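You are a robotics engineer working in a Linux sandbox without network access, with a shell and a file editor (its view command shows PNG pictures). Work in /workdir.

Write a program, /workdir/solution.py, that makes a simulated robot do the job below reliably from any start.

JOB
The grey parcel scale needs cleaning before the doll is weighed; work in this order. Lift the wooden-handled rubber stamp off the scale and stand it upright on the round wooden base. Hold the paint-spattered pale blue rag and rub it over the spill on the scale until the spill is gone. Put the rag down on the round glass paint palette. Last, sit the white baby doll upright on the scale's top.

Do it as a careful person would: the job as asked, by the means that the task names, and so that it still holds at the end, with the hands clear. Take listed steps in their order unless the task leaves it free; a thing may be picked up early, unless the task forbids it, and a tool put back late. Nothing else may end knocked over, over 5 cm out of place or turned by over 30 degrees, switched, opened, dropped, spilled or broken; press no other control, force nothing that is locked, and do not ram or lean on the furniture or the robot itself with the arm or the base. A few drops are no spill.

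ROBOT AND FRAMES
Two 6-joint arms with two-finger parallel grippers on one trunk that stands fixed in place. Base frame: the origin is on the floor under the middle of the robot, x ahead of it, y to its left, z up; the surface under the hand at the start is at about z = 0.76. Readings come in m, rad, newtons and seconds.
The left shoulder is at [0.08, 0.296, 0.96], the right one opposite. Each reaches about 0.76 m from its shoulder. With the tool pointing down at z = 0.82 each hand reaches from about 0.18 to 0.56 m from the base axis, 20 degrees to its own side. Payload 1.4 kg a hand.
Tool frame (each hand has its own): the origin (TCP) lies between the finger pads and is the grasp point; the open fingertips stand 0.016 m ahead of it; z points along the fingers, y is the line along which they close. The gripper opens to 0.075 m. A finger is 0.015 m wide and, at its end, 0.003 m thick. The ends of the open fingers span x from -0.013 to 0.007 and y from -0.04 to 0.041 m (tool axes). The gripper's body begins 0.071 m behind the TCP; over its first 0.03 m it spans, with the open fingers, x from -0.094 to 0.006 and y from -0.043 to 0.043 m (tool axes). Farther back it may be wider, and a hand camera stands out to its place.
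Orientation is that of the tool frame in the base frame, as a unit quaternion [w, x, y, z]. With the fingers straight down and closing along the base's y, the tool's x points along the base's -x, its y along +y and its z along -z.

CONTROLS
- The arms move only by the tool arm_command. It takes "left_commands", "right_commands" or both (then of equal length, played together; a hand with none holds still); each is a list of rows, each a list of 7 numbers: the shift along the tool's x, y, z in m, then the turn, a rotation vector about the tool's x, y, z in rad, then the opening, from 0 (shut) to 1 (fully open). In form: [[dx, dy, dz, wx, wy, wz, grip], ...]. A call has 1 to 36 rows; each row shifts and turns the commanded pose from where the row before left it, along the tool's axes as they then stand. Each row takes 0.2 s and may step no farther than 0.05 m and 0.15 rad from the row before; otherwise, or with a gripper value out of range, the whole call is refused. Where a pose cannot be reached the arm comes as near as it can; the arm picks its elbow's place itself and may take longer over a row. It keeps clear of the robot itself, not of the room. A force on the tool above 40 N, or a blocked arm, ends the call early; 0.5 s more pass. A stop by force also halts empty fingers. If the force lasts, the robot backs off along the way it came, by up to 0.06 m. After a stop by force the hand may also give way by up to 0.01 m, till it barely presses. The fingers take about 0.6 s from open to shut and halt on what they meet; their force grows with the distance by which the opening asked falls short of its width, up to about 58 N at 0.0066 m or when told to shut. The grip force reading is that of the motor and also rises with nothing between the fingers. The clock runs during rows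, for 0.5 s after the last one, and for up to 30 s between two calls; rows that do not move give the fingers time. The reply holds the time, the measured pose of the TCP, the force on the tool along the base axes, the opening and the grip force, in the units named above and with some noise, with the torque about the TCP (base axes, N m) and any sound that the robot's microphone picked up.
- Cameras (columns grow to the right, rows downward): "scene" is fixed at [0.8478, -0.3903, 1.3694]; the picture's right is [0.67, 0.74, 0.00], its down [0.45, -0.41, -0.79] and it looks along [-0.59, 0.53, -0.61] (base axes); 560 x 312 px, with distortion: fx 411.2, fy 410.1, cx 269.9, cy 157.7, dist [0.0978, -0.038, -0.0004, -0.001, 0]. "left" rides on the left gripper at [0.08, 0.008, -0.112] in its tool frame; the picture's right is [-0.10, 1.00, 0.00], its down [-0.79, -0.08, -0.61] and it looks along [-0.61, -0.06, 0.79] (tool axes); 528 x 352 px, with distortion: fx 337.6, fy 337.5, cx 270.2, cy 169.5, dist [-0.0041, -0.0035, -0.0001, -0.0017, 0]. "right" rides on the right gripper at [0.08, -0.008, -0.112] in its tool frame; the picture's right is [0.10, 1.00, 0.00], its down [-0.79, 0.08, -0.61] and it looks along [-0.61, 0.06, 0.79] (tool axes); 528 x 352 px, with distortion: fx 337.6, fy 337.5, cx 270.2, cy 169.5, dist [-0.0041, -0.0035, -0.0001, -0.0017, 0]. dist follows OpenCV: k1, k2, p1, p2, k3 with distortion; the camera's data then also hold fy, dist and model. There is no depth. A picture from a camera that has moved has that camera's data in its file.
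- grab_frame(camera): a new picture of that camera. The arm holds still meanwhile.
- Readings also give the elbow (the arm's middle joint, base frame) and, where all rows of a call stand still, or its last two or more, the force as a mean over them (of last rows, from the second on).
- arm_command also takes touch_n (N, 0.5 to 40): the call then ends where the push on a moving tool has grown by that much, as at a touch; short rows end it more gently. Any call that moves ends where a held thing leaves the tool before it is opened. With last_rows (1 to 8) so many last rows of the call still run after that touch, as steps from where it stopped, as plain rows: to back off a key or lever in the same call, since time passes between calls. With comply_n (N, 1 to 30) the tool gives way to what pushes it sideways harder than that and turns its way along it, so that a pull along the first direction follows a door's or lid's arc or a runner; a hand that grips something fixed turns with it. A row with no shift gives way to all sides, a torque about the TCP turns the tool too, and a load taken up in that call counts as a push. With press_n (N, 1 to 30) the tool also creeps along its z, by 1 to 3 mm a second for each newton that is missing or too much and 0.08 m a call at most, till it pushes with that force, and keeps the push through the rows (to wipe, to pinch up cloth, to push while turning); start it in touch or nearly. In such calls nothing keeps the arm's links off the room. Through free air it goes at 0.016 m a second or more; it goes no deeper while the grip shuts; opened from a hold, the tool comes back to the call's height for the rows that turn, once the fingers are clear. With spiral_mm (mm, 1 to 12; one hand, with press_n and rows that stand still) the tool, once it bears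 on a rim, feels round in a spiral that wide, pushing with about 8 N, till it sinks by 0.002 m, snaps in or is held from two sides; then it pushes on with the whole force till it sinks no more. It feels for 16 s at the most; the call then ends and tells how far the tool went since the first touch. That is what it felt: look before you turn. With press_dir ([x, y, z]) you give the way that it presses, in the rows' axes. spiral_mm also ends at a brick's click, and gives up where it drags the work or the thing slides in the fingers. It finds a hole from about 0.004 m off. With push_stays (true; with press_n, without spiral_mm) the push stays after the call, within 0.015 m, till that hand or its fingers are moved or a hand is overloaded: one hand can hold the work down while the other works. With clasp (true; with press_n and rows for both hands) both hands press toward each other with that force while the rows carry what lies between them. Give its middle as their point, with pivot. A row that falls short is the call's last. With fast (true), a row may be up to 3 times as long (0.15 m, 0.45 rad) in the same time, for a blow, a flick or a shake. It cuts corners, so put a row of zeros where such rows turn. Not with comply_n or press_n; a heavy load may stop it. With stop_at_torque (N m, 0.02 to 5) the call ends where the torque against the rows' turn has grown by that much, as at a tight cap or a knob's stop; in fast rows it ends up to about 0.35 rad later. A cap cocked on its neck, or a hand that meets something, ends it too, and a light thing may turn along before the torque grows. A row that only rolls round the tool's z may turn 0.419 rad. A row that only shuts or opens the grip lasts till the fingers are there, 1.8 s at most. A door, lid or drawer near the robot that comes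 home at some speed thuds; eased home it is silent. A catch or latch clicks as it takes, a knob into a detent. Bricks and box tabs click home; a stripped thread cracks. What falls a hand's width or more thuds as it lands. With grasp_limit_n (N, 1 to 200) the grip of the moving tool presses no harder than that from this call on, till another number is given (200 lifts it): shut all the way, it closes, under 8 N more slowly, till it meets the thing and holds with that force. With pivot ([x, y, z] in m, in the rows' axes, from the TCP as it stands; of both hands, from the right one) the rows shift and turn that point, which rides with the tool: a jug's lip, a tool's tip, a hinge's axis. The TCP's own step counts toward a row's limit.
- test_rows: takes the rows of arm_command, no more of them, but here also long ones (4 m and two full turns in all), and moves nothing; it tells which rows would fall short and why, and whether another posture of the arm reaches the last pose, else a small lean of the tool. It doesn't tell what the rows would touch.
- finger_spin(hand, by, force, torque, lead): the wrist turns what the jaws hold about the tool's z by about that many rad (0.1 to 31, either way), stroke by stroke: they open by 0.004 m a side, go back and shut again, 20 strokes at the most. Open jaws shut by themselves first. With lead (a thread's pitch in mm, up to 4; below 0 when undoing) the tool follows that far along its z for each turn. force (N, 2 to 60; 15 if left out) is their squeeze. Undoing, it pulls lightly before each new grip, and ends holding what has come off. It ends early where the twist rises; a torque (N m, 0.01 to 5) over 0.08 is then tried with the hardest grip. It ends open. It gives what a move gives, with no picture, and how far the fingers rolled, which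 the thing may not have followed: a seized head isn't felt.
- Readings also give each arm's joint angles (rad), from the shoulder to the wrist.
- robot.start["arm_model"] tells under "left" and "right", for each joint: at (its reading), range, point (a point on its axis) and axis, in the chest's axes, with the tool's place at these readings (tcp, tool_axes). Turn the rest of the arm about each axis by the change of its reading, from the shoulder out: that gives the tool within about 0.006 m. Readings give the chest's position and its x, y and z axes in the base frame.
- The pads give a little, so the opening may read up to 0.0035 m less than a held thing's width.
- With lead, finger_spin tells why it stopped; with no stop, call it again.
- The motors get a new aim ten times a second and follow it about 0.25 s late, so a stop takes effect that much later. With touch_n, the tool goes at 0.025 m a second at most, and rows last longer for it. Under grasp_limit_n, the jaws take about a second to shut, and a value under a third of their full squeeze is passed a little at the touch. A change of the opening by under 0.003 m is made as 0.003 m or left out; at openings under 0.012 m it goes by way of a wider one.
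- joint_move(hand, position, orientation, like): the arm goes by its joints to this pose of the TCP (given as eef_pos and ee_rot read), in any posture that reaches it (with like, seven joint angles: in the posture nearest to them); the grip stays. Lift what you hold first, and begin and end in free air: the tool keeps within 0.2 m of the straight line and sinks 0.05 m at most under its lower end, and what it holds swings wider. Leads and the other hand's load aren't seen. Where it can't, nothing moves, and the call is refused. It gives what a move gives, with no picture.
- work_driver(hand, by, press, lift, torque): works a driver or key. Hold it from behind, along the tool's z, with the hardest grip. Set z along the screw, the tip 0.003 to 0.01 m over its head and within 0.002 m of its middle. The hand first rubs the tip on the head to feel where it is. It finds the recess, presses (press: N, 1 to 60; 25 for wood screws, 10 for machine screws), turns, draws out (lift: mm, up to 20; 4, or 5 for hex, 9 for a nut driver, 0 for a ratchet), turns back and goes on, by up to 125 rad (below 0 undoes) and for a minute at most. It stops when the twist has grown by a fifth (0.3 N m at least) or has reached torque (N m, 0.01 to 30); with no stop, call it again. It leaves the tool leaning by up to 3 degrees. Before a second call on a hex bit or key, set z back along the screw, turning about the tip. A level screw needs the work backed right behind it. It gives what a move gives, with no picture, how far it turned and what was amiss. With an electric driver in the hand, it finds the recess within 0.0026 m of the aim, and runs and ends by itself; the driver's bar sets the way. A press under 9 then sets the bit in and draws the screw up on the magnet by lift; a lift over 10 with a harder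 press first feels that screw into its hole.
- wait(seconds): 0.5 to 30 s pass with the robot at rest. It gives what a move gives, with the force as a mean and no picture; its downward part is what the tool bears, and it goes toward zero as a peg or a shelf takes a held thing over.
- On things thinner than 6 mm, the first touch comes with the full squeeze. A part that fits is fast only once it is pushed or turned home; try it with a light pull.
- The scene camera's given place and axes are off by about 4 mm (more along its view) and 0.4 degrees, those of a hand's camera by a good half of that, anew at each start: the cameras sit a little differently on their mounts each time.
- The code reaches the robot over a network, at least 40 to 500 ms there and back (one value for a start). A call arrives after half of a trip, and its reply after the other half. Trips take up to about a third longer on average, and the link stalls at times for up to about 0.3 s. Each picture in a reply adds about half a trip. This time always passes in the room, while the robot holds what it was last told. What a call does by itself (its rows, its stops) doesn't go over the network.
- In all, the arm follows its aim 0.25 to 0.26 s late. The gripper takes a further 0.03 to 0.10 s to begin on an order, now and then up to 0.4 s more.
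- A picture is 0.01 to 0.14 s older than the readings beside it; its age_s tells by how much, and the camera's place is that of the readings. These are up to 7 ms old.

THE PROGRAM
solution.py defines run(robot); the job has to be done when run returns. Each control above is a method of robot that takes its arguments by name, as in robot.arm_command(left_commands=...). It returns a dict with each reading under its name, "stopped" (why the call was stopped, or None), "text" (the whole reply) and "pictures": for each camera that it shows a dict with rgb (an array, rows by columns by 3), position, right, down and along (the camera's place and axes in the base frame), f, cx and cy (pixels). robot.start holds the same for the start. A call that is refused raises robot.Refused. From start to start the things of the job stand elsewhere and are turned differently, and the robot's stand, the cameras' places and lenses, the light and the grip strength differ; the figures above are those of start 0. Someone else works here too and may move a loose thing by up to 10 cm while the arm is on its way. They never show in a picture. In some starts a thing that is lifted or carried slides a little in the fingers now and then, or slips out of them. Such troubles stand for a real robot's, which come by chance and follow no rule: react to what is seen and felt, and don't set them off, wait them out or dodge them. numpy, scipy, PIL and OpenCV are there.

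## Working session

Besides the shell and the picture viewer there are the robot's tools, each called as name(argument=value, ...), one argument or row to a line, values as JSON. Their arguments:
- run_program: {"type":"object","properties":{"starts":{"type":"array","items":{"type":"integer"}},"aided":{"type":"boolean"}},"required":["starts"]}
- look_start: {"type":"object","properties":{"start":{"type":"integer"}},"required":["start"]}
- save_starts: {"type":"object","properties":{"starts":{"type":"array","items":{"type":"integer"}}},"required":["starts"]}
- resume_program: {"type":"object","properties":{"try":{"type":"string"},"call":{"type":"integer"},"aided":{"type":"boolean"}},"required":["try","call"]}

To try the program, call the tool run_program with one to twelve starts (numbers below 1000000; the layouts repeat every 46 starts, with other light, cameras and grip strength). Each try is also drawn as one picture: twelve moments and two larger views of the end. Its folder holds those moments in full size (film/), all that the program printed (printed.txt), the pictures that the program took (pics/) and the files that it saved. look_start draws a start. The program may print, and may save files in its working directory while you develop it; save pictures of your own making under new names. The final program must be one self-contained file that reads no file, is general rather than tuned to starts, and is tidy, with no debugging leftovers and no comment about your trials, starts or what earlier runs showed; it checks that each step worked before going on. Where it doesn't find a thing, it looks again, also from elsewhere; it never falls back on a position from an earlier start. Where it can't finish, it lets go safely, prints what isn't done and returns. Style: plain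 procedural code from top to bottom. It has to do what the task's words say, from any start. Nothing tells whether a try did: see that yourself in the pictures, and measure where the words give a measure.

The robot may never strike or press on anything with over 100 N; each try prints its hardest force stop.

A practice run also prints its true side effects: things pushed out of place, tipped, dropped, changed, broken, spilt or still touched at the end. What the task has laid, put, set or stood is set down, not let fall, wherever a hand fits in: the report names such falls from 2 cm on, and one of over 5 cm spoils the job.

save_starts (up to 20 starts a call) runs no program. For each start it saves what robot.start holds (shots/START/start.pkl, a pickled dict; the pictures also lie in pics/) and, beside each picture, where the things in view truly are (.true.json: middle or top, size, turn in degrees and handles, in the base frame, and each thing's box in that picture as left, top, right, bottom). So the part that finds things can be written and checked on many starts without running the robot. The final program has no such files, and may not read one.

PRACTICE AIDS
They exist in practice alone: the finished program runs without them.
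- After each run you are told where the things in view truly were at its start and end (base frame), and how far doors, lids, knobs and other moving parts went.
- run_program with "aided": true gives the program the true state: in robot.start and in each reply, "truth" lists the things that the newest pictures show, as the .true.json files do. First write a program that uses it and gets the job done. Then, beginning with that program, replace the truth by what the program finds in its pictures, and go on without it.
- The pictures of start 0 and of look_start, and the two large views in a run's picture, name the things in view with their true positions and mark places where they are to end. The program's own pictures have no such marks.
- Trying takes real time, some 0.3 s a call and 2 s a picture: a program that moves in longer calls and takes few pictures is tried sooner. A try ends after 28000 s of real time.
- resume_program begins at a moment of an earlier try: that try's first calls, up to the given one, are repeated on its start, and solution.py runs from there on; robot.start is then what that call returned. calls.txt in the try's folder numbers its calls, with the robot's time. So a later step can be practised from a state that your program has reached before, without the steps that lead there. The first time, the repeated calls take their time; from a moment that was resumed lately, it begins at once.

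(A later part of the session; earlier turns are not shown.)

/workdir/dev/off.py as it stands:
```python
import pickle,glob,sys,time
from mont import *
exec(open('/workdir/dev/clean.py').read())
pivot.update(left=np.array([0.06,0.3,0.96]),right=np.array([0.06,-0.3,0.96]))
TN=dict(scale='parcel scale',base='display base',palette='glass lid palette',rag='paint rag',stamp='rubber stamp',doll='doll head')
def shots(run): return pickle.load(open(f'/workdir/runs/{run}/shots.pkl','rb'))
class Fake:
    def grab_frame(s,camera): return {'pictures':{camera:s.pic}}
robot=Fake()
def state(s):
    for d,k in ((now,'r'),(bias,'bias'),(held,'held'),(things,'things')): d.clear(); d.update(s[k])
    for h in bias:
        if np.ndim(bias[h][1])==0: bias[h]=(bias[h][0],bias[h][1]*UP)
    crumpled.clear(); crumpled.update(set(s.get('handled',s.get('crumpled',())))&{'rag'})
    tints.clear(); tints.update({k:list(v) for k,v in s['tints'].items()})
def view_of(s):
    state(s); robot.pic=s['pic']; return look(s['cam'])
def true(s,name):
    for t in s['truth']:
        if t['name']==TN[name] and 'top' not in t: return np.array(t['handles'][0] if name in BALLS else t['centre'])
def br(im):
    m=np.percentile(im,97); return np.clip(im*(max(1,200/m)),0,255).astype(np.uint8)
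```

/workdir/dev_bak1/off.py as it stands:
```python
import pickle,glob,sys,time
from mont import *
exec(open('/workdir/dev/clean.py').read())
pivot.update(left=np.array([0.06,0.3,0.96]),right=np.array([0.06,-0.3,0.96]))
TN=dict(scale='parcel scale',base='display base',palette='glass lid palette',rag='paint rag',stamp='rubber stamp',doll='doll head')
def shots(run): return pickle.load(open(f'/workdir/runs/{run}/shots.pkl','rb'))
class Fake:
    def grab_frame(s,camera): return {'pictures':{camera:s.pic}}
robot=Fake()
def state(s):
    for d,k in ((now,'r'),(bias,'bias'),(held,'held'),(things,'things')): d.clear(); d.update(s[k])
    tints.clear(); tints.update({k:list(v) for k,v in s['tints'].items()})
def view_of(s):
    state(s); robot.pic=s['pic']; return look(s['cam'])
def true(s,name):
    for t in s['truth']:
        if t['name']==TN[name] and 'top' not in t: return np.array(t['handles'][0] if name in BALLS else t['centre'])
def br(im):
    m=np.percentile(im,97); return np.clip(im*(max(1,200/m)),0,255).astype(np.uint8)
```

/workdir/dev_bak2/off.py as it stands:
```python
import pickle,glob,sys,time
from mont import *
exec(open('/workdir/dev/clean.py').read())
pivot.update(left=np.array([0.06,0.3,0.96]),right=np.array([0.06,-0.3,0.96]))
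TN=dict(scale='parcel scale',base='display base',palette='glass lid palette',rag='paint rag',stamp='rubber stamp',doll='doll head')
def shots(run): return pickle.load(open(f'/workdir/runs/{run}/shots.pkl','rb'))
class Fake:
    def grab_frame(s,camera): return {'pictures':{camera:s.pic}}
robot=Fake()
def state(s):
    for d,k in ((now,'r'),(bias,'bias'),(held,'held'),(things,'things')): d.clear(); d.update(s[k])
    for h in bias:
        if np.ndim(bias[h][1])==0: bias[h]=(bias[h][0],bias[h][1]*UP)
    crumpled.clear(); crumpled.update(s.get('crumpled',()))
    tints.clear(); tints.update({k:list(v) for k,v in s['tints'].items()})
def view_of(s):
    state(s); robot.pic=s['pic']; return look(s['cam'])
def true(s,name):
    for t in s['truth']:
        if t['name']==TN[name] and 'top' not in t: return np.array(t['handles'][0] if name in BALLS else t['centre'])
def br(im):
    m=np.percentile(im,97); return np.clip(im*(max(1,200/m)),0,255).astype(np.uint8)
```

run_program(
  starts=[2445,2447,2443,2452,2486,2492],
  aided=true,
)

```text
start 2445: the program ran to its end; ended at 278 s after 215 calls; force stops 0; side effects: none; picture: runs/028_start2445/film.png
truly, at the start (base frame, m): rubber stamp middle [0.509, 0.059, 0.817], turned 3.0 degrees; display base top [0.555, -0.183, 0.771], turned -66.0 degrees; paint rag middle [0.403, 0.308, 0.761], its own corners [[0.293, 0.401, 0.761], [0.308, 0.204, 0.761], [0.506, 0.218, 0.761], [0.491, 0.415, 0.761]], 100% lying open; glass lid palette middle [0.641, 0.302, 0.768], turned 89.0 degrees; baby doll middle [0.325, -0.243, 0.795], turned -10.0 degrees; parcel scale pan top [0.448, 0.07, 0.778], turned -90.0 degrees; doll head middle [0.325, -0.241, 0.86], turned to -0.0 degrees (shut 0.0, open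 90.0); doll left arm middle [0.294, -0.219, 0.805], turned to -0.0 degrees (shut 0.0, open 60.0); doll right arm middle [0.362, -0.231, 0.805], turned to -0.0 degrees (shut 0.0, open 60.0); doll left leg middle [0.305, -0.208, 0.771], turned to -0.0 degrees (shut 0.0, open 80.0); parcel scale tare button middle [0.344, 0.015, 0.779], slid to -0.0 (shut 0.0, open 0.002); parcel scale middle [0.43, 0.07, 0.769], turned -90.0 degrees; doll right leg middle [0.356, -0.217, 0.771], turned to -0.0 degrees (shut 0.0, open 80.0); display base middle [0.555, -0.183, 0.766], turned -66.0 degrees
truly, at the end (base frame, m): rubber stamp middle [0.553, -0.177, 0.811], turned -23.0 degrees; display base top [0.555, -0.183, 0.771], turned -66.0 degrees; paint rag middle [0.652, 0.303, 0.786], its own corners [[0.628, 0.295, 0.782], [0.612, 0.289, 0.775], [0.712, 0.243, 0.77], [0.699, 0.299, 0.772]], 26% lying open; glass lid palette middle [0.641, 0.302, 0.768], turned 89.0 degrees; baby doll middle [0.325, -0.243, 0.795], turned -10.0 degrees; parcel scale pan top [0.448, 0.07, 0.778], turned -90.0 degrees; doll head middle [0.325, -0.241, 0.86], turned to -0.0 degrees (shut 0.0, open 90.0); doll left arm middle [0.294, -0.219, 0.805], turned to -0.0 degrees (shut 0.0, open 60.0); doll right arm middle [0.362, -0.231, 0.805], turned to -0.0 degrees (shut 0.0, open 60.0); doll left leg middle [0.305, -0.208, 0.771], turned to -0.0 degrees (shut 0.0, open 80.0); doll right leg middle [0.356, -0.217, 0.771], turned to -0.0 degrees (shut 0.0, open 80.0); silicone finger cap middle [0.598, 0.457, 0.767], turned 161.0 degrees; display base middle [0.555, -0.183, 0.766], turned -66.0 degrees
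truly, parts that move: doll head turns from 0 (shut) to 90 (open) degrees: -0 at the start, -0 to -0 on the way, -0 at the end; doll left arm turns from 0 (shut) to 60 (open) degrees: -0 at the start, -0 to -0 on the way, -0 at the end; doll right arm turns from 0 (shut) to 60 (open) degrees: -0 at the start, -0 to -0 on the way, -0 at the end; doll left leg turns from 0 (shut) to 80 (open) degrees: -0 at the start, -0 to -0 on the way, -0 at the end; parcel scale tare button slides from 0 (shut) to 2 (open) mm: -0 at the start, -0 to -0 on the way, -0 at the end; doll right leg turns from 0 (shut) to 80 (open) degrees: -0 at the start, -0 to -0 on the way, -0 at the end; glue gun trigger turns from 0 (shut) to 17 (open) degrees: -0 at the start, -0 to -0 on the way, -0 at the end
Done: find the things
Done: stand the stamp on the wooden base
Done: wipe the spill off the scale
Done: put the rag on the palette
Done: sit the doll on the scale

start 2447: the program ran to its end; ended at 275 s after 189 calls; force stops 0; side effects: none; picture: runs/028_start2447/film.png
truly, at the start (base frame, m): rubber stamp middle [0.504, 0.086, 0.817], turned -64.0 degrees; display base top [0.644, -0.08, 0.771], turned -72.0 degrees; paint rag middle [0.403, 0.308, 0.761], its own corners [[0.293, 0.401, 0.761], [0.308, 0.204, 0.761], [0.506, 0.218, 0.761], [0.491, 0.415, 0.761]], 100% lying open; glass lid palette middle [0.653, 0.289, 0.768], turned 15.0 degrees; baby doll middle [0.304, -0.191, 0.795], turned 98.0 degrees; parcel scale pan top [0.448, 0.07, 0.778], turned -90.0 degrees; doll head middle [0.302, -0.191, 0.86], turned to -0.0 degrees (shut 0.0, open 90.0); doll right arm middle [0.281, -0.159, 0.805], turned to -0.0 degrees (shut 0.0, open 60.0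); doll left arm middle [0.29, -0.228, 0.805], turned to -0.0 degrees (shut 0.0, open 60.0); doll right leg middle [0.27, -0.17, 0.771], turned to 0.0 degrees (shut 0.0, open 80.0); parcel scale tare button middle [0.344, 0.015, 0.779], slid to -0.0 (shut 0.0, open 0.002); doll left leg middle [0.277, -0.22, 0.771], turned to 0.0 degrees (shut 0.0, open 80.0); parcel scale middle [0.43, 0.07, 0.769], turned -90.0 degrees
truly, at the end (base frame, m): rubber stamp middle [0.648, -0.083, 0.811], turned -84.0 degrees; display base top [0.644, -0.08, 0.771], turned -72.0 degrees; paint rag middle [0.653, 0.298, 0.791], its own corners [[0.659, 0.291, 0.777], [0.591, 0.28, 0.776], [0.717, 0.292, 0.771], [0.689, 0.316, 0.774]], 21% lying open; glass lid palette middle [0.653, 0.289, 0.768], turned 15.0 degrees; baby doll middle [0.304, -0.191, 0.795], turned 98.0 degrees; parcel scale pan top [0.448, 0.07, 0.778], turned -90.0 degrees; doll left arm middle [0.29, -0.228, 0.805], turned to -0.0 degrees (shut 0.0, open 60.0); doll head middle [0.302, -0.191, 0.86], turned to -0.0 degrees (shut 0.0, open 90.0); doll left leg middle [0.277, -0.22, 0.771], turned to 0.0 degrees (shut 0.0, open 80.0); doll right arm middle [0.281, -0.159, 0.805], turned to -0.0 degrees (shut 0.0, open 60.0); silicone finger cap middle [0.598, 0.458, 0.767], turned 161.0 degrees
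truly, parts that move: doll head turns from 0 (shut) to 90 (open) degrees: -0 at the start, -0 to -0 on the way, -0 at the end; doll right arm turns from 0 (shut) to 60 (open) degrees: -0 at the start, -0 to -0 on the way, -0 at the end; doll left arm turns from 0 (shut) to 60 (open) degrees: -0 at the start, -0 to -0 on the way, -0 at the end; doll right leg turns from 0 (shut) to 80 (open) degrees: 0 at the start, 0 to 0 on the way, 0 at the end; parcel scale tare button slides from 0 (shut) to 2 (open) mm: -0 at the start, -0 to -0 on the way, -0 at the end; doll left leg turns from 0 (shut) to 80 (open) degrees: 0 at the start, 0 to 0 on the way, 0 at the end; glue gun trigger turns from 0 (shut) to 17 (open) degrees: -0 at the start, -0 to -0 on the way, -0 at the end
Done: find the things
Done: stand the stamp on the wooden base
Done: wipe the spill off the scale
Done: put the rag on the palette
Done: sit the doll on the scale

start 2443: the program ran to its end; ended at 233 s after 191 calls; force stops 0; side effects: none; picture: runs/028_start2443/film.png
truly, at the start (base frame, m): rubber stamp middle [0.39, 0.117, 0.817], turned 79.0 degrees; display base top [0.568, -0.029, 0.771], turned -72.0 degrees; paint rag middle [0.303, 0.358, 0.761], its own corners [[0.193, 0.451, 0.761], [0.208, 0.254, 0.761], [0.406, 0.268, 0.761], [0.391, 0.465, 0.761]], 100% lying open; glass lid palette middle [0.527, 0.359, 0.768], turned -85.0 degrees; baby doll middle [0.365, -0.024, 0.795], turned -172.0 degrees; parcel scale pan top [0.348, 0.12, 0.778], turned -90.0 degrees; doll head middle [0.365, -0.026, 0.86], turned to -0.0 degrees (shut 0.0, open 90.0); doll right arm middle [0.333, -0.047, 0.805], turned to -0.0 degrees (shut 0.0, open 60.0); parcel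 scale tare button middle [0.244, 0.065, 0.779], slid to -0.0 (shut 0.0, open 0.002); doll left arm middle [0.402, -0.037, 0.805], turned to -0.0 degrees (shut 0.0, open 60.0); doll right leg middle [0.344, -0.059, 0.771], turned to -0.0 degrees (shut 0.0, open 80.0); parcel scale middle [0.33, 0.12, 0.769], turned -90.0 degrees; doll left leg middle [0.395, -0.051, 0.771], turned to -0.0 degrees (shut 0.0, open 80.0); silicone finger cap middle [0.498, 0.507, 0.767], turned 161.0 degrees; display base middle [0.568, -0.029, 0.766], turned -72.0 degrees; silicone finger cap middle [0.55, 0.523, 0.767], turned -137.0 degrees
truly, at the end (base frame, m): rubber stamp middle [0.567, -0.038, 0.811], turned 90.0 degrees; display base top [0.568, -0.029, 0.771], turned -72.0 degrees; paint rag middle [0.531, 0.359, 0.791], its own corners [[0.45, 0.391, 0.768], [0.507, 0.334, 0.775], [0.6, 0.374, 0.77], [0.568, 0.396, 0.774]], 24% lying open; glass lid palette middle [0.527, 0.359, 0.768], turned -85.0 degrees; baby doll middle [0.365, -0.024, 0.795], turned -172.0 degrees; parcel scale pan top [0.348, 0.12, 0.778], turned -90.0 degrees; silicone finger cap middle [0.498, 0.507, 0.767], turned 161.0 degrees; parcel scale middle [0.33, 0.12, 0.769], turned -90.0 degrees; silicone finger cap middle [0.55, 0.523, 0.767], turned -137.0 degrees; silicone finger cap middle [0.58, 0.601, 0.767], turned -161.0 degrees
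truly, parts that move: doll head turns from 0 (shut) to 90 (open) degrees: -0 at the start, -0 to -0 on the way, -0 at the end; doll right arm turns from 0 (shut) to 60 (open) degrees: -0 at the start, -0 to -0 on the way, -0 at the end; parcel scale tare button slides from 0 (shut) to 2 (open) mm: -0 at the start, -0 to -0 on the way, -0 at the end; doll left arm turns from 0 (shut) to 60 (open) degrees: -0 at the start, -0 to -0 on the way, -0 at the end; doll right leg turns from 0 (shut) to 80 (open) degrees: -0 at the start, -0 to -0 on the way, -0 at the end; doll left leg turns from 0 (shut) to 80 (open) degrees: -0 at the start, -0 to -0 on the way, -0 at the end; glue gun trigger turns from 0 (shut) to 17 (open) degrees: -0 at the start, -0 to -0 on the way, -0 at the end
Done: find the things
Done: stand the stamp on the wooden base
Done: wipe the spill off the scale
Done: put the rag on the palette
Done: sit the doll on the scale

start 2452: the program ran to its end; ended at 250 s after 190 calls; force stops 0; side effects: none; picture: runs/028_start2452/film.png
truly, at the start (base frame, m): rubber stamp middle [0.335, 0.109, 0.817], turned -86.0 degrees; display base top [0.545, -0.071, 0.771], turned -89.0 degrees; paint rag middle [0.253, 0.358, 0.761], its own corners [[0.143, 0.451, 0.761], [0.158, 0.254, 0.761], [0.356, 0.268, 0.761], [0.341, 0.465, 0.761]], 100% lying open; glass lid palette middle [0.467, 0.365, 0.768], turned 172.0 degrees; baby doll middle [0.211, -0.113, 0.795], turned -76.0 degrees; parcel scale pan top [0.298, 0.12, 0.778], turned -90.0 degrees; doll head middle [0.213, -0.113, 0.86], turned to -0.0 degrees (shut 0.0, open 90.0); doll left arm middle [0.22, -0.075, 0.805], turned to -0.0 degrees (shut 0.0, open 60.0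); parcel scale tare button middle [0.194, 0.065, 0.779], slid to -0.0 (shut 0.0, open 0.002); doll left leg middle [0.235, -0.081, 0.771], turned to 0.0 degrees (shut 0.0, open 80.0); parcel scale middle [0.28, 0.12, 0.769], turned -90.0 degrees; doll right arm middle [0.237, -0.142, 0.805], turned to -0.0 degrees (shut 0.0, open 60.0); doll right leg middle [0.247, -0.13, 0.771], turned to 0.0 degrees (shut 0.0, open 80.0); silicone finger cap middle [0.448, 0.507, 0.767], turned 161.0 degrees; moss bag middle [0.529, 0.09, 0.77]; glue trimming middle [0.602, 0.188, 0.761], its own corners [[0.588, 0.2, 0.761], [0.603, 0.182, 0.761], [0.614, 0.18, 0.761], [0.616, 0.187, 0.761]], 100% lying open
truly, at the end (base frame, m): rubber stamp middle [0.542, -0.073, 0.811], turned -115.0 degrees; display base top [0.545, -0.071, 0.771], turned -88.0 degrees; paint rag middle [0.451, 0.377, 0.789], its own corners [[0.492, 0.386, 0.775], [0.379, 0.329, 0.766], [0.421, 0.379, 0.775], [0.53, 0.355, 0.771]], 22% lying open; glass lid palette middle [0.467, 0.365, 0.768], turned 172.0 degrees; baby doll middle [0.211, -0.113, 0.795], turned -76.0 degrees; parcel scale pan top [0.298, 0.12, 0.778], turned -90.0 degrees; silicone finger cap middle [0.448, 0.507, 0.767], turned 161.0 degrees; doll right arm middle [0.237, -0.142, 0.805], turned to -0.0 degrees (shut 0.0, open 60.0); doll head middle [0.213, -0.113, 0.86], turned to -0.0 degrees (shut 0.0, open 90.0); silicone finger cap middle [0.5, 0.523, 0.767], turned -137.0 degrees; parcel scale middle [0.28, 0.12, 0.769], turned -90.0 degrees; doll right leg middle [0.247, -0.13, 0.771], turned to 0.0 degrees (shut 0.0, open 80.0); parcel scale tare button middle [0.194, 0.065, 0.779], slid to -0.0 (shut 0.0, open 0.002); silicone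 finger cap middle [0.53, 0.601, 0.767], turned -161.0 degrees; doll left arm middle [0.22, -0.075, 0.805], turned to -0.0 degrees (shut 0.0, open 60.0); doll left leg middle [0.235, -0.081, 0.771], turned to 0.0 degrees (shut 0.0, open 80.0)
truly, parts that move: doll head turns from 0 (shut) to 90 (open) degrees: -0 at the start, -0 to -0 on the way, -0 at the end; doll left arm turns from 0 (shut) to 60 (open) degrees: -0 at the start, -0 to -0 on the way, -0 at the end; parcel scale tare button slides from 0 (shut) to 2 (open) mm: -0 at the start, -0 to -0 on the way, -0 at the end; doll left leg turns from 0 (shut) to 80 (open) degrees: 0 at the start, 0 to 0 on the way, 0 at the end; doll right arm turns from 0 (shut) to 60 (open) degrees: -0 at the start, -0 to -0 on the way, -0 at the end; doll right leg turns from 0 (shut) to 80 (open) degrees: 0 at the start, 0 to 0 on the way, 0 at the end; loaded glue stick slides from 0 (shut) to 110 (open) mm: 0 at the start, 0 to 0 on the way, 0 at the end
Done: find the things
Done: stand the stamp on the wooden base
Done: wipe the spill off the scale
Done: put the rag on the palette
Done: sit the doll on the scale

start 2486: the program ran to its end; ended at 267 s after 217 calls; force stops 0; side effects: none; picture: runs/028_start2486/film.png
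truly, at the start (base frame, m): rubber stamp middle [0.433, 0.107, 0.817], turned -140.0 degrees; display base top [0.647, -0.09, 0.771], turned -123.0 degrees; paint rag middle [0.353, 0.358, 0.761], its own corners [[0.243, 0.451, 0.761], [0.258, 0.254, 0.761], [0.456, 0.268, 0.761], [0.441, 0.465, 0.761]], 100% lying open; glass lid palette middle [0.585, 0.366, 0.768], turned 14.0 degrees; baby doll middle [0.287, -0.089, 0.795], turned 123.0 degrees; parcel scale pan top [0.398, 0.12, 0.778], turned -90.0 degrees; doll head middle [0.285, -0.09, 0.86], turned to 0.0 degrees (shut 0.0, open 90.0); doll right arm middle [0.253, -0.07, 0.805], turned to -0.0 degrees (shut 0.0, open 60.0); doll left arm middle [0.291, -0.128, 0.805], turned to -0.0 degrees (shut 0.0, open 60.0); doll right leg middle [0.247, -0.085, 0.771], turned to 0.0 degrees (shut 0.0, open 80.0); doll left leg middle [0.275, -0.127, 0.771], turned to -0.0 degrees (shut 0.0, open 80.0); parcel scale tare button middle [0.294, 0.065, 0.779], slid to -0.0 (shut 0.0, open 0.002); parcel scale middle [0.38, 0.12, 0.769], turned -90.0 degrees; display base middle [0.647, -0.09, 0.766], turned -123.0 degrees; silicone finger cap middle [0.548, 0.508, 0.767], turned 161.0 degrees; moss bag middle [0.629, 0.09, 0.77]
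truly, at the end (base frame, m): rubber stamp middle [0.645, -0.096, 0.811], turned -151.0 degrees; display base top [0.647, -0.09, 0.771], turned -123.0 degrees; paint rag middle [0.587, 0.375, 0.788], its own corners [[0.613, 0.381, 0.783], [0.535, 0.355, 0.773], [0.654, 0.382, 0.77], [0.665, 0.373, 0.769]], 20% lying open; glass lid palette middle [0.586, 0.365, 0.768], turned 15.0 degrees; baby doll middle [0.287, -0.089, 0.795], turned 123.0 degrees; parcel scale pan top [0.398, 0.12, 0.778], turned -90.0 degrees; doll left arm middle [0.291, -0.128, 0.805], turned to -0.0 degrees (shut 0.0, open 60.0); doll head middle [0.285, -0.09, 0.86], turned to 0.0 degrees (shut 0.0, open 90.0); silicone finger cap middle [0.548, 0.508, 0.767], turned 161.0 degrees; doll right arm middle [0.253, -0.07, 0.805], turned to -0.0 degrees (shut 0.0, open 60.0); doll right leg middle [0.247, -0.085, 0.771], turned to 0.0 degrees (shut 0.0, open 80.0); parcel scale middle [0.38, 0.12, 0.769], turned -90.0 degrees; silicone finger cap middle [0.6, 0.523, 0.767], turned -137.0 degrees; parcel scale tare button middle [0.294, 0.065, 0.779], slid to -0.0 (shut 0.0, open 0.002)
truly, parts that move: doll head turns from 0 (shut) to 90 (open) degrees: 0 at the start, 0 to 0 on the way, 0 at the end; doll right arm turns from 0 (shut) to 60 (open) degrees: -0 at the start, -0 to -0 on the way, -0 at the end; doll left arm turns from 0 (shut) to 60 (open) degrees: -0 at the start, -0 to -0 on the way, -0 at the end; doll right leg turns from 0 (shut) to 80 (open) degrees: 0 at the start, 0 to 0 on the way, 0 at the end; doll left leg turns from 0 (shut) to 80 (open) degrees: -0 at the start, -0 to -0 on the way, -0 at the end; parcel scale tare button slides from 0 (shut) to 2 (open) mm: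 -0 at the start, -0 to -0 on the way, -0 at the end; glue gun trigger turns from 0 (shut) to 17 (open) degrees: -0 at the start, -0 to -0 on the way, -0 at the end
Done: find the things
Done: stand the stamp on the wooden base
Done: wipe the spill off the scale
Done: put the rag on the palette
Done: sit the doll on the scale

start 2492: the program ran to its end; ended at 313 s after 206 calls; force stops 0; side effects: none; picture: runs/028_start2492/film.png
truly, at the start (base frame, m): rubber stamp middle [0.416, 0.079, 0.817], turned 15.0 degrees; display base top [0.459, -0.21, 0.771], turned 145.0 degrees; paint rag middle [0.303, 0.308, 0.761], its own corners [[0.193, 0.401, 0.761], [0.208, 0.204, 0.761], [0.406, 0.218, 0.761], [0.391, 0.415, 0.761]], 100% lying open; glass lid palette middle [0.543, 0.276, 0.768], turned 172.0 degrees; baby doll middle [0.25, -0.112, 0.795], turned 6.0 degrees; parcel scale pan top [0.348, 0.07, 0.778], turned -90.0 degrees; doll head middle [0.25, -0.11, 0.86], turned to -0.0 degrees (shut 0.0, open 90.0); doll right arm middle [0.283, -0.09, 0.805], turned to -0.0 degrees (shut 0.0, open 60.0); doll left arm middle [0.214, -0.097, 0.805], turned to -0.0 degrees (shut 0.0, open 60.0); doll right leg middle [0.272, -0.078, 0.771], turned to -0.0 degrees (shut 0.0, open 80.0); doll left leg middle [0.222, -0.084, 0.771], turned to -0.0 degrees (shut 0.0, open 80.0); parcel scale tare button middle [0.244, 0.015, 0.779], slid to -0.0 (shut 0.0, open 0.002); parcel scale middle [0.33, 0.07, 0.769], turned -90.0 degrees; display base middle [0.459, -0.21, 0.766], turned 145.0 degrees; silicone finger cap middle [0.498, 0.457, 0.767], turned 161.0 degrees; moss bag middle [0.579, 0.04, 0.77]
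truly, at the end (base frame, m): paint rag middle [0.538, 0.293, 0.787], its own corners [[0.533, 0.34, 0.771], [0.535, 0.307, 0.775], [0.605, 0.268, 0.772], [0.614, 0.299, 0.771]], 22% lying open; glass lid palette middle [0.545, 0.274, 0.768], turned 172.0 degrees; baby doll middle [0.25, -0.112, 0.795], turned 6.0 degrees; silicone finger cap middle [0.498, 0.457, 0.767], turned 161.0 degrees; doll head middle [0.25, -0.11, 0.86], turned to -0.0 degrees (shut 0.0, open 90.0); silicone finger cap middle [0.55, 0.473, 0.767], turned -137.0 degrees; doll left arm middle [0.214, -0.097, 0.805], turned to -0.0 degrees (shut 0.0, open 60.0); display base middle [0.459, -0.21, 0.766], turned 145.0 degrees; doll right arm middle [0.283, -0.09, 0.805], turned to -0.0 degrees (shut 0.0, open 60.0); doll left leg middle [0.222, -0.084, 0.771], turned to -0.0 degrees (shut 0.0, open 80.0); silicone finger cap middle [0.58, 0.551, 0.767], turned -161.0 degrees; parcel scale middle [0.33, 0.07, 0.769], turned -90.0 degrees
truly, parts that move: doll head turns from 0 (shut) to 90 (open) degrees: -0 at the start, -0 to -0 on the way, -0 at the end; doll right arm turns from 0 (shut) to 60 (open) degrees: -0 at the start, -0 to -0 on the way, -0 at the end; doll left arm turns from 0 (shut) to 60 (open) degrees: -0 at the start, -0 to -0 on the way, -0 at the end; doll right leg turns from 0 (shut) to 80 (open) degrees: -0 at the start, -0 to -0 on the way, -0 at the end; doll left leg turns from 0 (shut) to 80 (open) degrees: -0 at the start, -0 to -0 on the way, -0 at the end; parcel scale tare button slides from 0 (shut) to 2 (open) mm: -0 at the start, -0 to -0 on the way, -0 at the end; glue gun trigger turns from 0 (shut) to 17 (open) degrees: -0 at the start, -0 to -0 on the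 way, -0 at the end; glue gun switch slides from 0 (shut) to 8 (open) mm: 8 at the start, 8 to 8 on the way, 8 at the end
Done: find the things
Done: stand the stamp on the wooden base
Done: wipe the spill off the scale
Done: put the rag on the palette
Done: sit the doll on the scale
```

```bash
cd /workdir/runs; for s in 2445 2447 2443 2452 2486 2492; do echo == $s; awk '/SLIP/{f=1} f' 028_start$s/log.txt | grep -E "SLIP|< (take_rag|rub|inspect|lies_on)" | cut -c1-125 ; done; cat ../dev/v_end.py; cd ../dev; python v_end.py 028
```

```text
== 2445
 110.6 SLIP ('park', 1) [0.398, 0.306, 0.945] 0.0 [0.417, 0.328, 0.776]
 137.7 < take_rag True tcp [0.421, 0.325, 0.945] op 0.0046 15.4 Fz -3.3
 148.4 < inspect_scale <(5767, 3)> tcp [0.231, -0.446, 0.977] op 0.0748 0.1 Fz 0.9
 183.0 < rub True tcp [0.462, 0.04, 0.795] op 0.0046 15.7 Fz 3.7
 196.7 < inspect_scale <(134, 3)> tcp [0.232, -0.446, 0.979] op 0.0748 0.0 Fz 2.9
 218.9 < rub True tcp [0.446, 0.115, 0.797] op 0.0046 15.0 Fz 6.5
 232.9 < inspect_scale [] tcp [0.231, -0.446, 0.981] op 0.0748 0.0 Fz 2.5
 236.5   SLIP ('lay_rag', 1) [0.395, 0.351, 0.96] 0.0 [0.413, 0.36, 0.772]
 261.0  < take_rag True tcp [0.394, 0.348, 0.946] op 0.0042 55.3 Fz -3.6
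 275.0  < lies_on_palette True tcp [0.451, 0.3, 0.974] op 0.0748 0.2 Fz -2.2
== 2447
 121.2 SLIP ('park', 1) [0.408, 0.321, 0.948] 0.0 [0.419, 0.329, 0.782]
 153.1 < take_rag True tcp [0.427, 0.338, 0.945] op 0.0032 13.3 Fz -0.3
 164.8 < inspect_scale <(5605, 3)> tcp [0.229, -0.444, 0.978] op 0.075 0.0 Fz -0.9
 202.1 < rub True tcp [0.471, 0.056, 0.802] op 0.0032 12.4 Fz 5.3
 218.4 < inspect_scale <(3, 3)> tcp [0.229, -0.445, 0.978] op 0.075 0.1 Fz -1.4
 225.2  SLIP ('lay_rag', 2) [0.556, 0.35, 0.963] 0.0 [0.544, 0.347, 0.776]
 253.4  < take_rag True tcp [0.549, 0.362, 0.941] op 0.0043 53.5 Fz -3.0
 271.5  < lies_on_palette True tcp [0.465, 0.3, 0.976] op 0.0748 0.1 Fz -2.1
== 2443
 118.6  SLIP ('rub', 2) [0.32, 0.193, 0.957] 0.0 [0.315, 0.202, 0.792]
 118.6 < rub False tcp [0.32, 0.193, 0.957] op 0.0 40.0 Fz -0.2
 137.9 < take_rag True tcp [0.319, 0.208, 0.945] op 0.0046 51.1 Fz -2.3
 150.1 < inspect_scale <(6796, 3)> tcp [0.225, -0.443, 0.981] op 0.075 0.1 Fz -1.4
 180.7 < rub True tcp [0.367, 0.119, 0.803] op 0.0044 51.8 Fz 6.5
 196.5 < inspect_scale [] tcp [0.226, -0.445, 0.981] op 0.075 0.0 Fz -4.1
 199.3   SLIP ('lay_rag', 1) [0.317, 0.391, 0.957] 0.0 [0.313, 0.373, 0.774]
 218.6  < take_rag True tcp [0.309, 0.38, 0.945] op 0.0066 32.8 Fz 0.5
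 230.8  < lies_on_palette True tcp [0.411, 0.354, 0.978] op 0.075 0.1 Fz 2.6
== 2452
 121.5  SLIP ('rub', 2) [0.246, 0.258, 0.971] 0.0 [0.246, 0.252, 0.782]
 121.5 < rub False tcp [0.246, 0.258, 0.971] op 0.0 42.4 Fz -1.5
 141.8 < take_rag True tcp [0.237, 0.261, 0.947] op 0.0045 57.0 Fz -2.1
 155.8 < inspect_scale <(5843, 3)> tcp [0.23, -0.444, 0.979] op 0.0748 0.0 Fz -1.3
 191.7 < rub True tcp [0.317, 0.109, 0.804] op 0.0043 56.5 Fz 6.2
 209.1 < inspect_scale [] tcp [0.229, -0.445, 0.981] op 0.0748 0.1 Fz -0.5
 213.6   SLIP ('lay_rag', 1) [0.289, 0.431, 0.969] 0.0 [0.295, 0.43, 0.772]
 235.4  < take_rag True tcp [0.308, 0.445, 0.944] op 0.0067 33.7 Fz -1.6
 247.9  < lies_on_palette True tcp [0.38, 0.362, 0.977] op 0.0745 0.1 Fz 1.9
== 2486
 101.8 SLIP ('park', 1) [0.361, 0.353, 0.944] 0.0 [0.363, 0.366, 0.789]
 123.0 < take_rag True tcp [0.369, 0.362, 0.947] op 0.0055 42.5 Fz -2.1
 133.5 < inspect_scale <(5828, 3)> tcp [0.235, -0.445, 0.977] op 0.0744 0.0 Fz 1.3
 168.0 < rub True tcp [0.411, 0.128, 0.8] op 0.0055 43.0 Fz 7.4
 182.3 < inspect_scale <(36, 3)> tcp [0.229, -0.449, 0.976] op 0.0744 0.0 Fz 1.9
 206.9 < rub True tcp [0.414, 0.081, 0.801] op 0.0055 42.3 Fz 7.3
 221.4 < inspect_scale [] tcp [0.231, -0.444, 0.98] op 0.0744 0.1 Fz 1.0
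 227.7  SLIP ('lay_rag', 2) [0.512, 0.403, 0.965] 0.0 [0.514, 0.408, 0.777]
 251.7  < take_rag True tcp [0.51, 0.416, 0.948] op 0.0072 24.9 Fz -2.7
 264.5  < lies_on_palette True tcp [0.434, 0.35, 0.982] op 0.0749 0.1 Fz 2.6
== 2492
 158.1   SLIP ('rub', 1) [0.294, 0.262, 0.966] 0.0 [0.291, 0.244, 0.78]
 158.1 < rub False tcp [0.294, 0.262, 0.966] op 0.0 39.6 Fz -0.3
 188.5 < take_rag True tcp [0.294, 0.249, 0.945] op 0.0043 16.7 Fz -1.9
 201.7 < inspect_scale <(5636, 3)> tcp [0.226, -0.448, 0.979] op 0.0748 0.1 Fz -1.3
 238.4 < rub True tcp [0.366, 0.05, 0.803] op 0.0043 16.3 Fz 6.7
 255.8 < inspect_scale [] tcp [0.228, -0.444, 0.981] op 0.0748 0.1 Fz 2.1
 262.9  SLIP ('lay_rag', 2) [0.488, 0.328, 0.956] 0.0 [0.491, 0.334, 0.775]
 293.0  < take_rag True tcp [0.497, 0.348, 0.943] op 0.0038 21.9 Fz -2.6
 310.0  < lies_on_palette True tcp [0.417, 0.287, 0.977] op 0.0745 0.0 Fz 1.6
exec(open('/workdir/dev/off.py').read())
import os
ims=[];labs=[];ims2=[]
for run in sorted(glob.glob('/workdir/runs/'+sys.argv[1]+'*')):
    S=shots(os.path.basename(run))
    for tag,name,half,out in (('lies_on_palette','palette',0.13,ims),('inspect_scale/find','scale',0.13,ims2)):
        L=[s for s in S if s['tag'].endswith(tag)]
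        if not L: out.append(np.zeros((201,201,3),np.uint8)); continue
        s=L[-1]; v=view_of(s); px=project(v,grid(at_height(things[name],0.778),half,half/100))
        out.append(br(sample(s['pic']['rgb'],px))[::-1,::-1].copy())
    labs.append(run.split('start')[1])
n=len(ims); k=min(n,6); A=[];B=[]
for i in range(0,n,k):
    pad=[np.zeros_like(ims[0])]*(k-len(ims[i:i+k])); A+=ims[i:i+k]+pad+ims2[i:i+k]+pad; B+=(labs[i:i+k]+['']*len(pad))*2
save('/workdir/dev/m2.png',montage(A,k,1.0,B))
```

View /workdir/dev/m2.png

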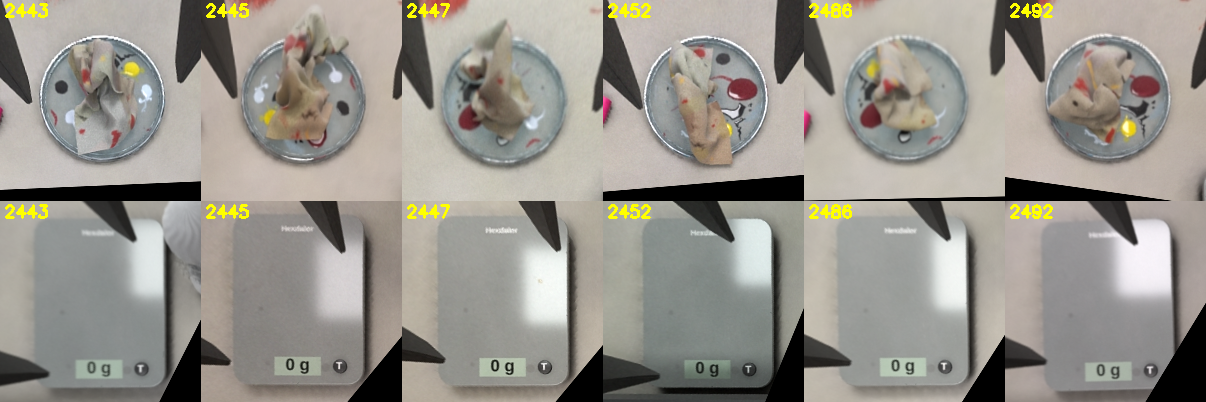

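```bash
cd /workdir/runs; awk '/> stand_on right stamp/{f=1} /< stand_on/{exit} f' 028_start2492/log.txt | cut -c1-175 | grep -v "> \|< find" | head -50
```

```text
  40.9   spot base #8 right [0.454, -0.216, 0.775, -0.029] r [0.76] other None shift None err [-5 -6  9] 0.1s
  43.0   spot base #9 right [0.453, -0.215, 0.772, 0.033] r [0.77] other -0.12 shift [-1  1 -2] err [-6 -5  6] 0.2s
  46.2   spot stamp #10 right [0.424, 0.082, 0.831, 0.0] r [1.0] other 0.27 shift [77 19 -8] err [ 8  3 -8] 0.5s
  48.5   spot stamp #11 right [0.418, 0.075, 0.838, 0.0] r [1.0] other None shift [-6 -7  6] err [ 2 -4 -1] 0.5s
  48.5  < plan_carry (0.384,<(3, 3)>) tcp [0.318, -0.026, 0.975] op 0.0751 0.1 Fz -3.5
  54.0   spot stamp #12 right [0.421, 0.074, 0.839, 0.0] r [1.01] other None shift [ 3 -1  1] err [ 5 -5  0] 0.6s
  56.9   spot stamp #13 right [0.42, 0.074, 0.841, 0.0] r [1.01] other None shift [-2  0  2] err [ 4 -5  2] 0.9s
  60.8   spot stamp #14 right [0.417, 0.077, 0.842, -0.0] r [0.74] other None shift [-2  3  1] err [ 1 -2  3] 0.6s
  63.1   spot stamp #15 right [0.418, 0.077, 0.842, 0.0] r [0.74] other None shift [0 0 0] err [ 2 -2  3] 0.7s
  67.2  < grasp True tcp [0.418, 0.076, 0.838] op 0.0296 29.5 Fz 1.6 rubber stamp:[0.417, 0.078, 0.817] tilt 0 baby doll:[0.25, -0.112, 0.795] tilt 0
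  77.7    spot base #16 right [0.453, -0.215, 0.778, 0.005] r [0.89] other 0.86 shift [0 0 6] err [-6 -5 12] 0.2s
  77.7     MISS base #17 scene  r [0] other 0.0 shift None err None 0.2s
  77.7    < has_moved False 
  77.7   < look_past_load True tcp [0.362, -0.329, 0.862] op 0.0296 29.3 Fz -2.1
  83.5    spot base #18 scene [0.463, -0.209, 0.772, 0.183] r [0.47] other -0.04 shift [10  5  0] err [4 1 6] 0.2s
  83.5   < has_moved False 
  83.5  < carry_over True tcp [0.454, -0.213, 0.862] op 0.0296 29.4 Fz 0.8 rubber stamp:[0.453, -0.213, 0.844] tilt 0 baby doll:[0.25, -0.112, 0.795] tilt 0
  99.3   < feel_down True tcp [0.46, -0.21, 0.828] op 0.0296 28.7 Fz 8.8
 103.6  < set_down None tcp [0.43, -0.217, 0.883] op 0.0748 0.0 Fz -2.5 rubber stamp:[0.459, -0.21, 0.811] tilt 0 baby doll:[0.25, -0.112, 0.795] tilt 0
 106.6    spot base #19 right [0.454, -0.216, 0.775, 0.004] r [0.65] other 0.19 shift [ 0 -1  2] err [-5 -6  9] 0.2s
 106.6   spot stamp #19 right [0.458, -0.214, 0.832, -0.0] r [0.94] other 0.43 shift [-2 -4  4] err [-1 -4 -1] 0.5s
 106.6  < stands_on True tcp [0.373, -0.232, 0.982] op 0.0748 0.0 Fz -3.0
```

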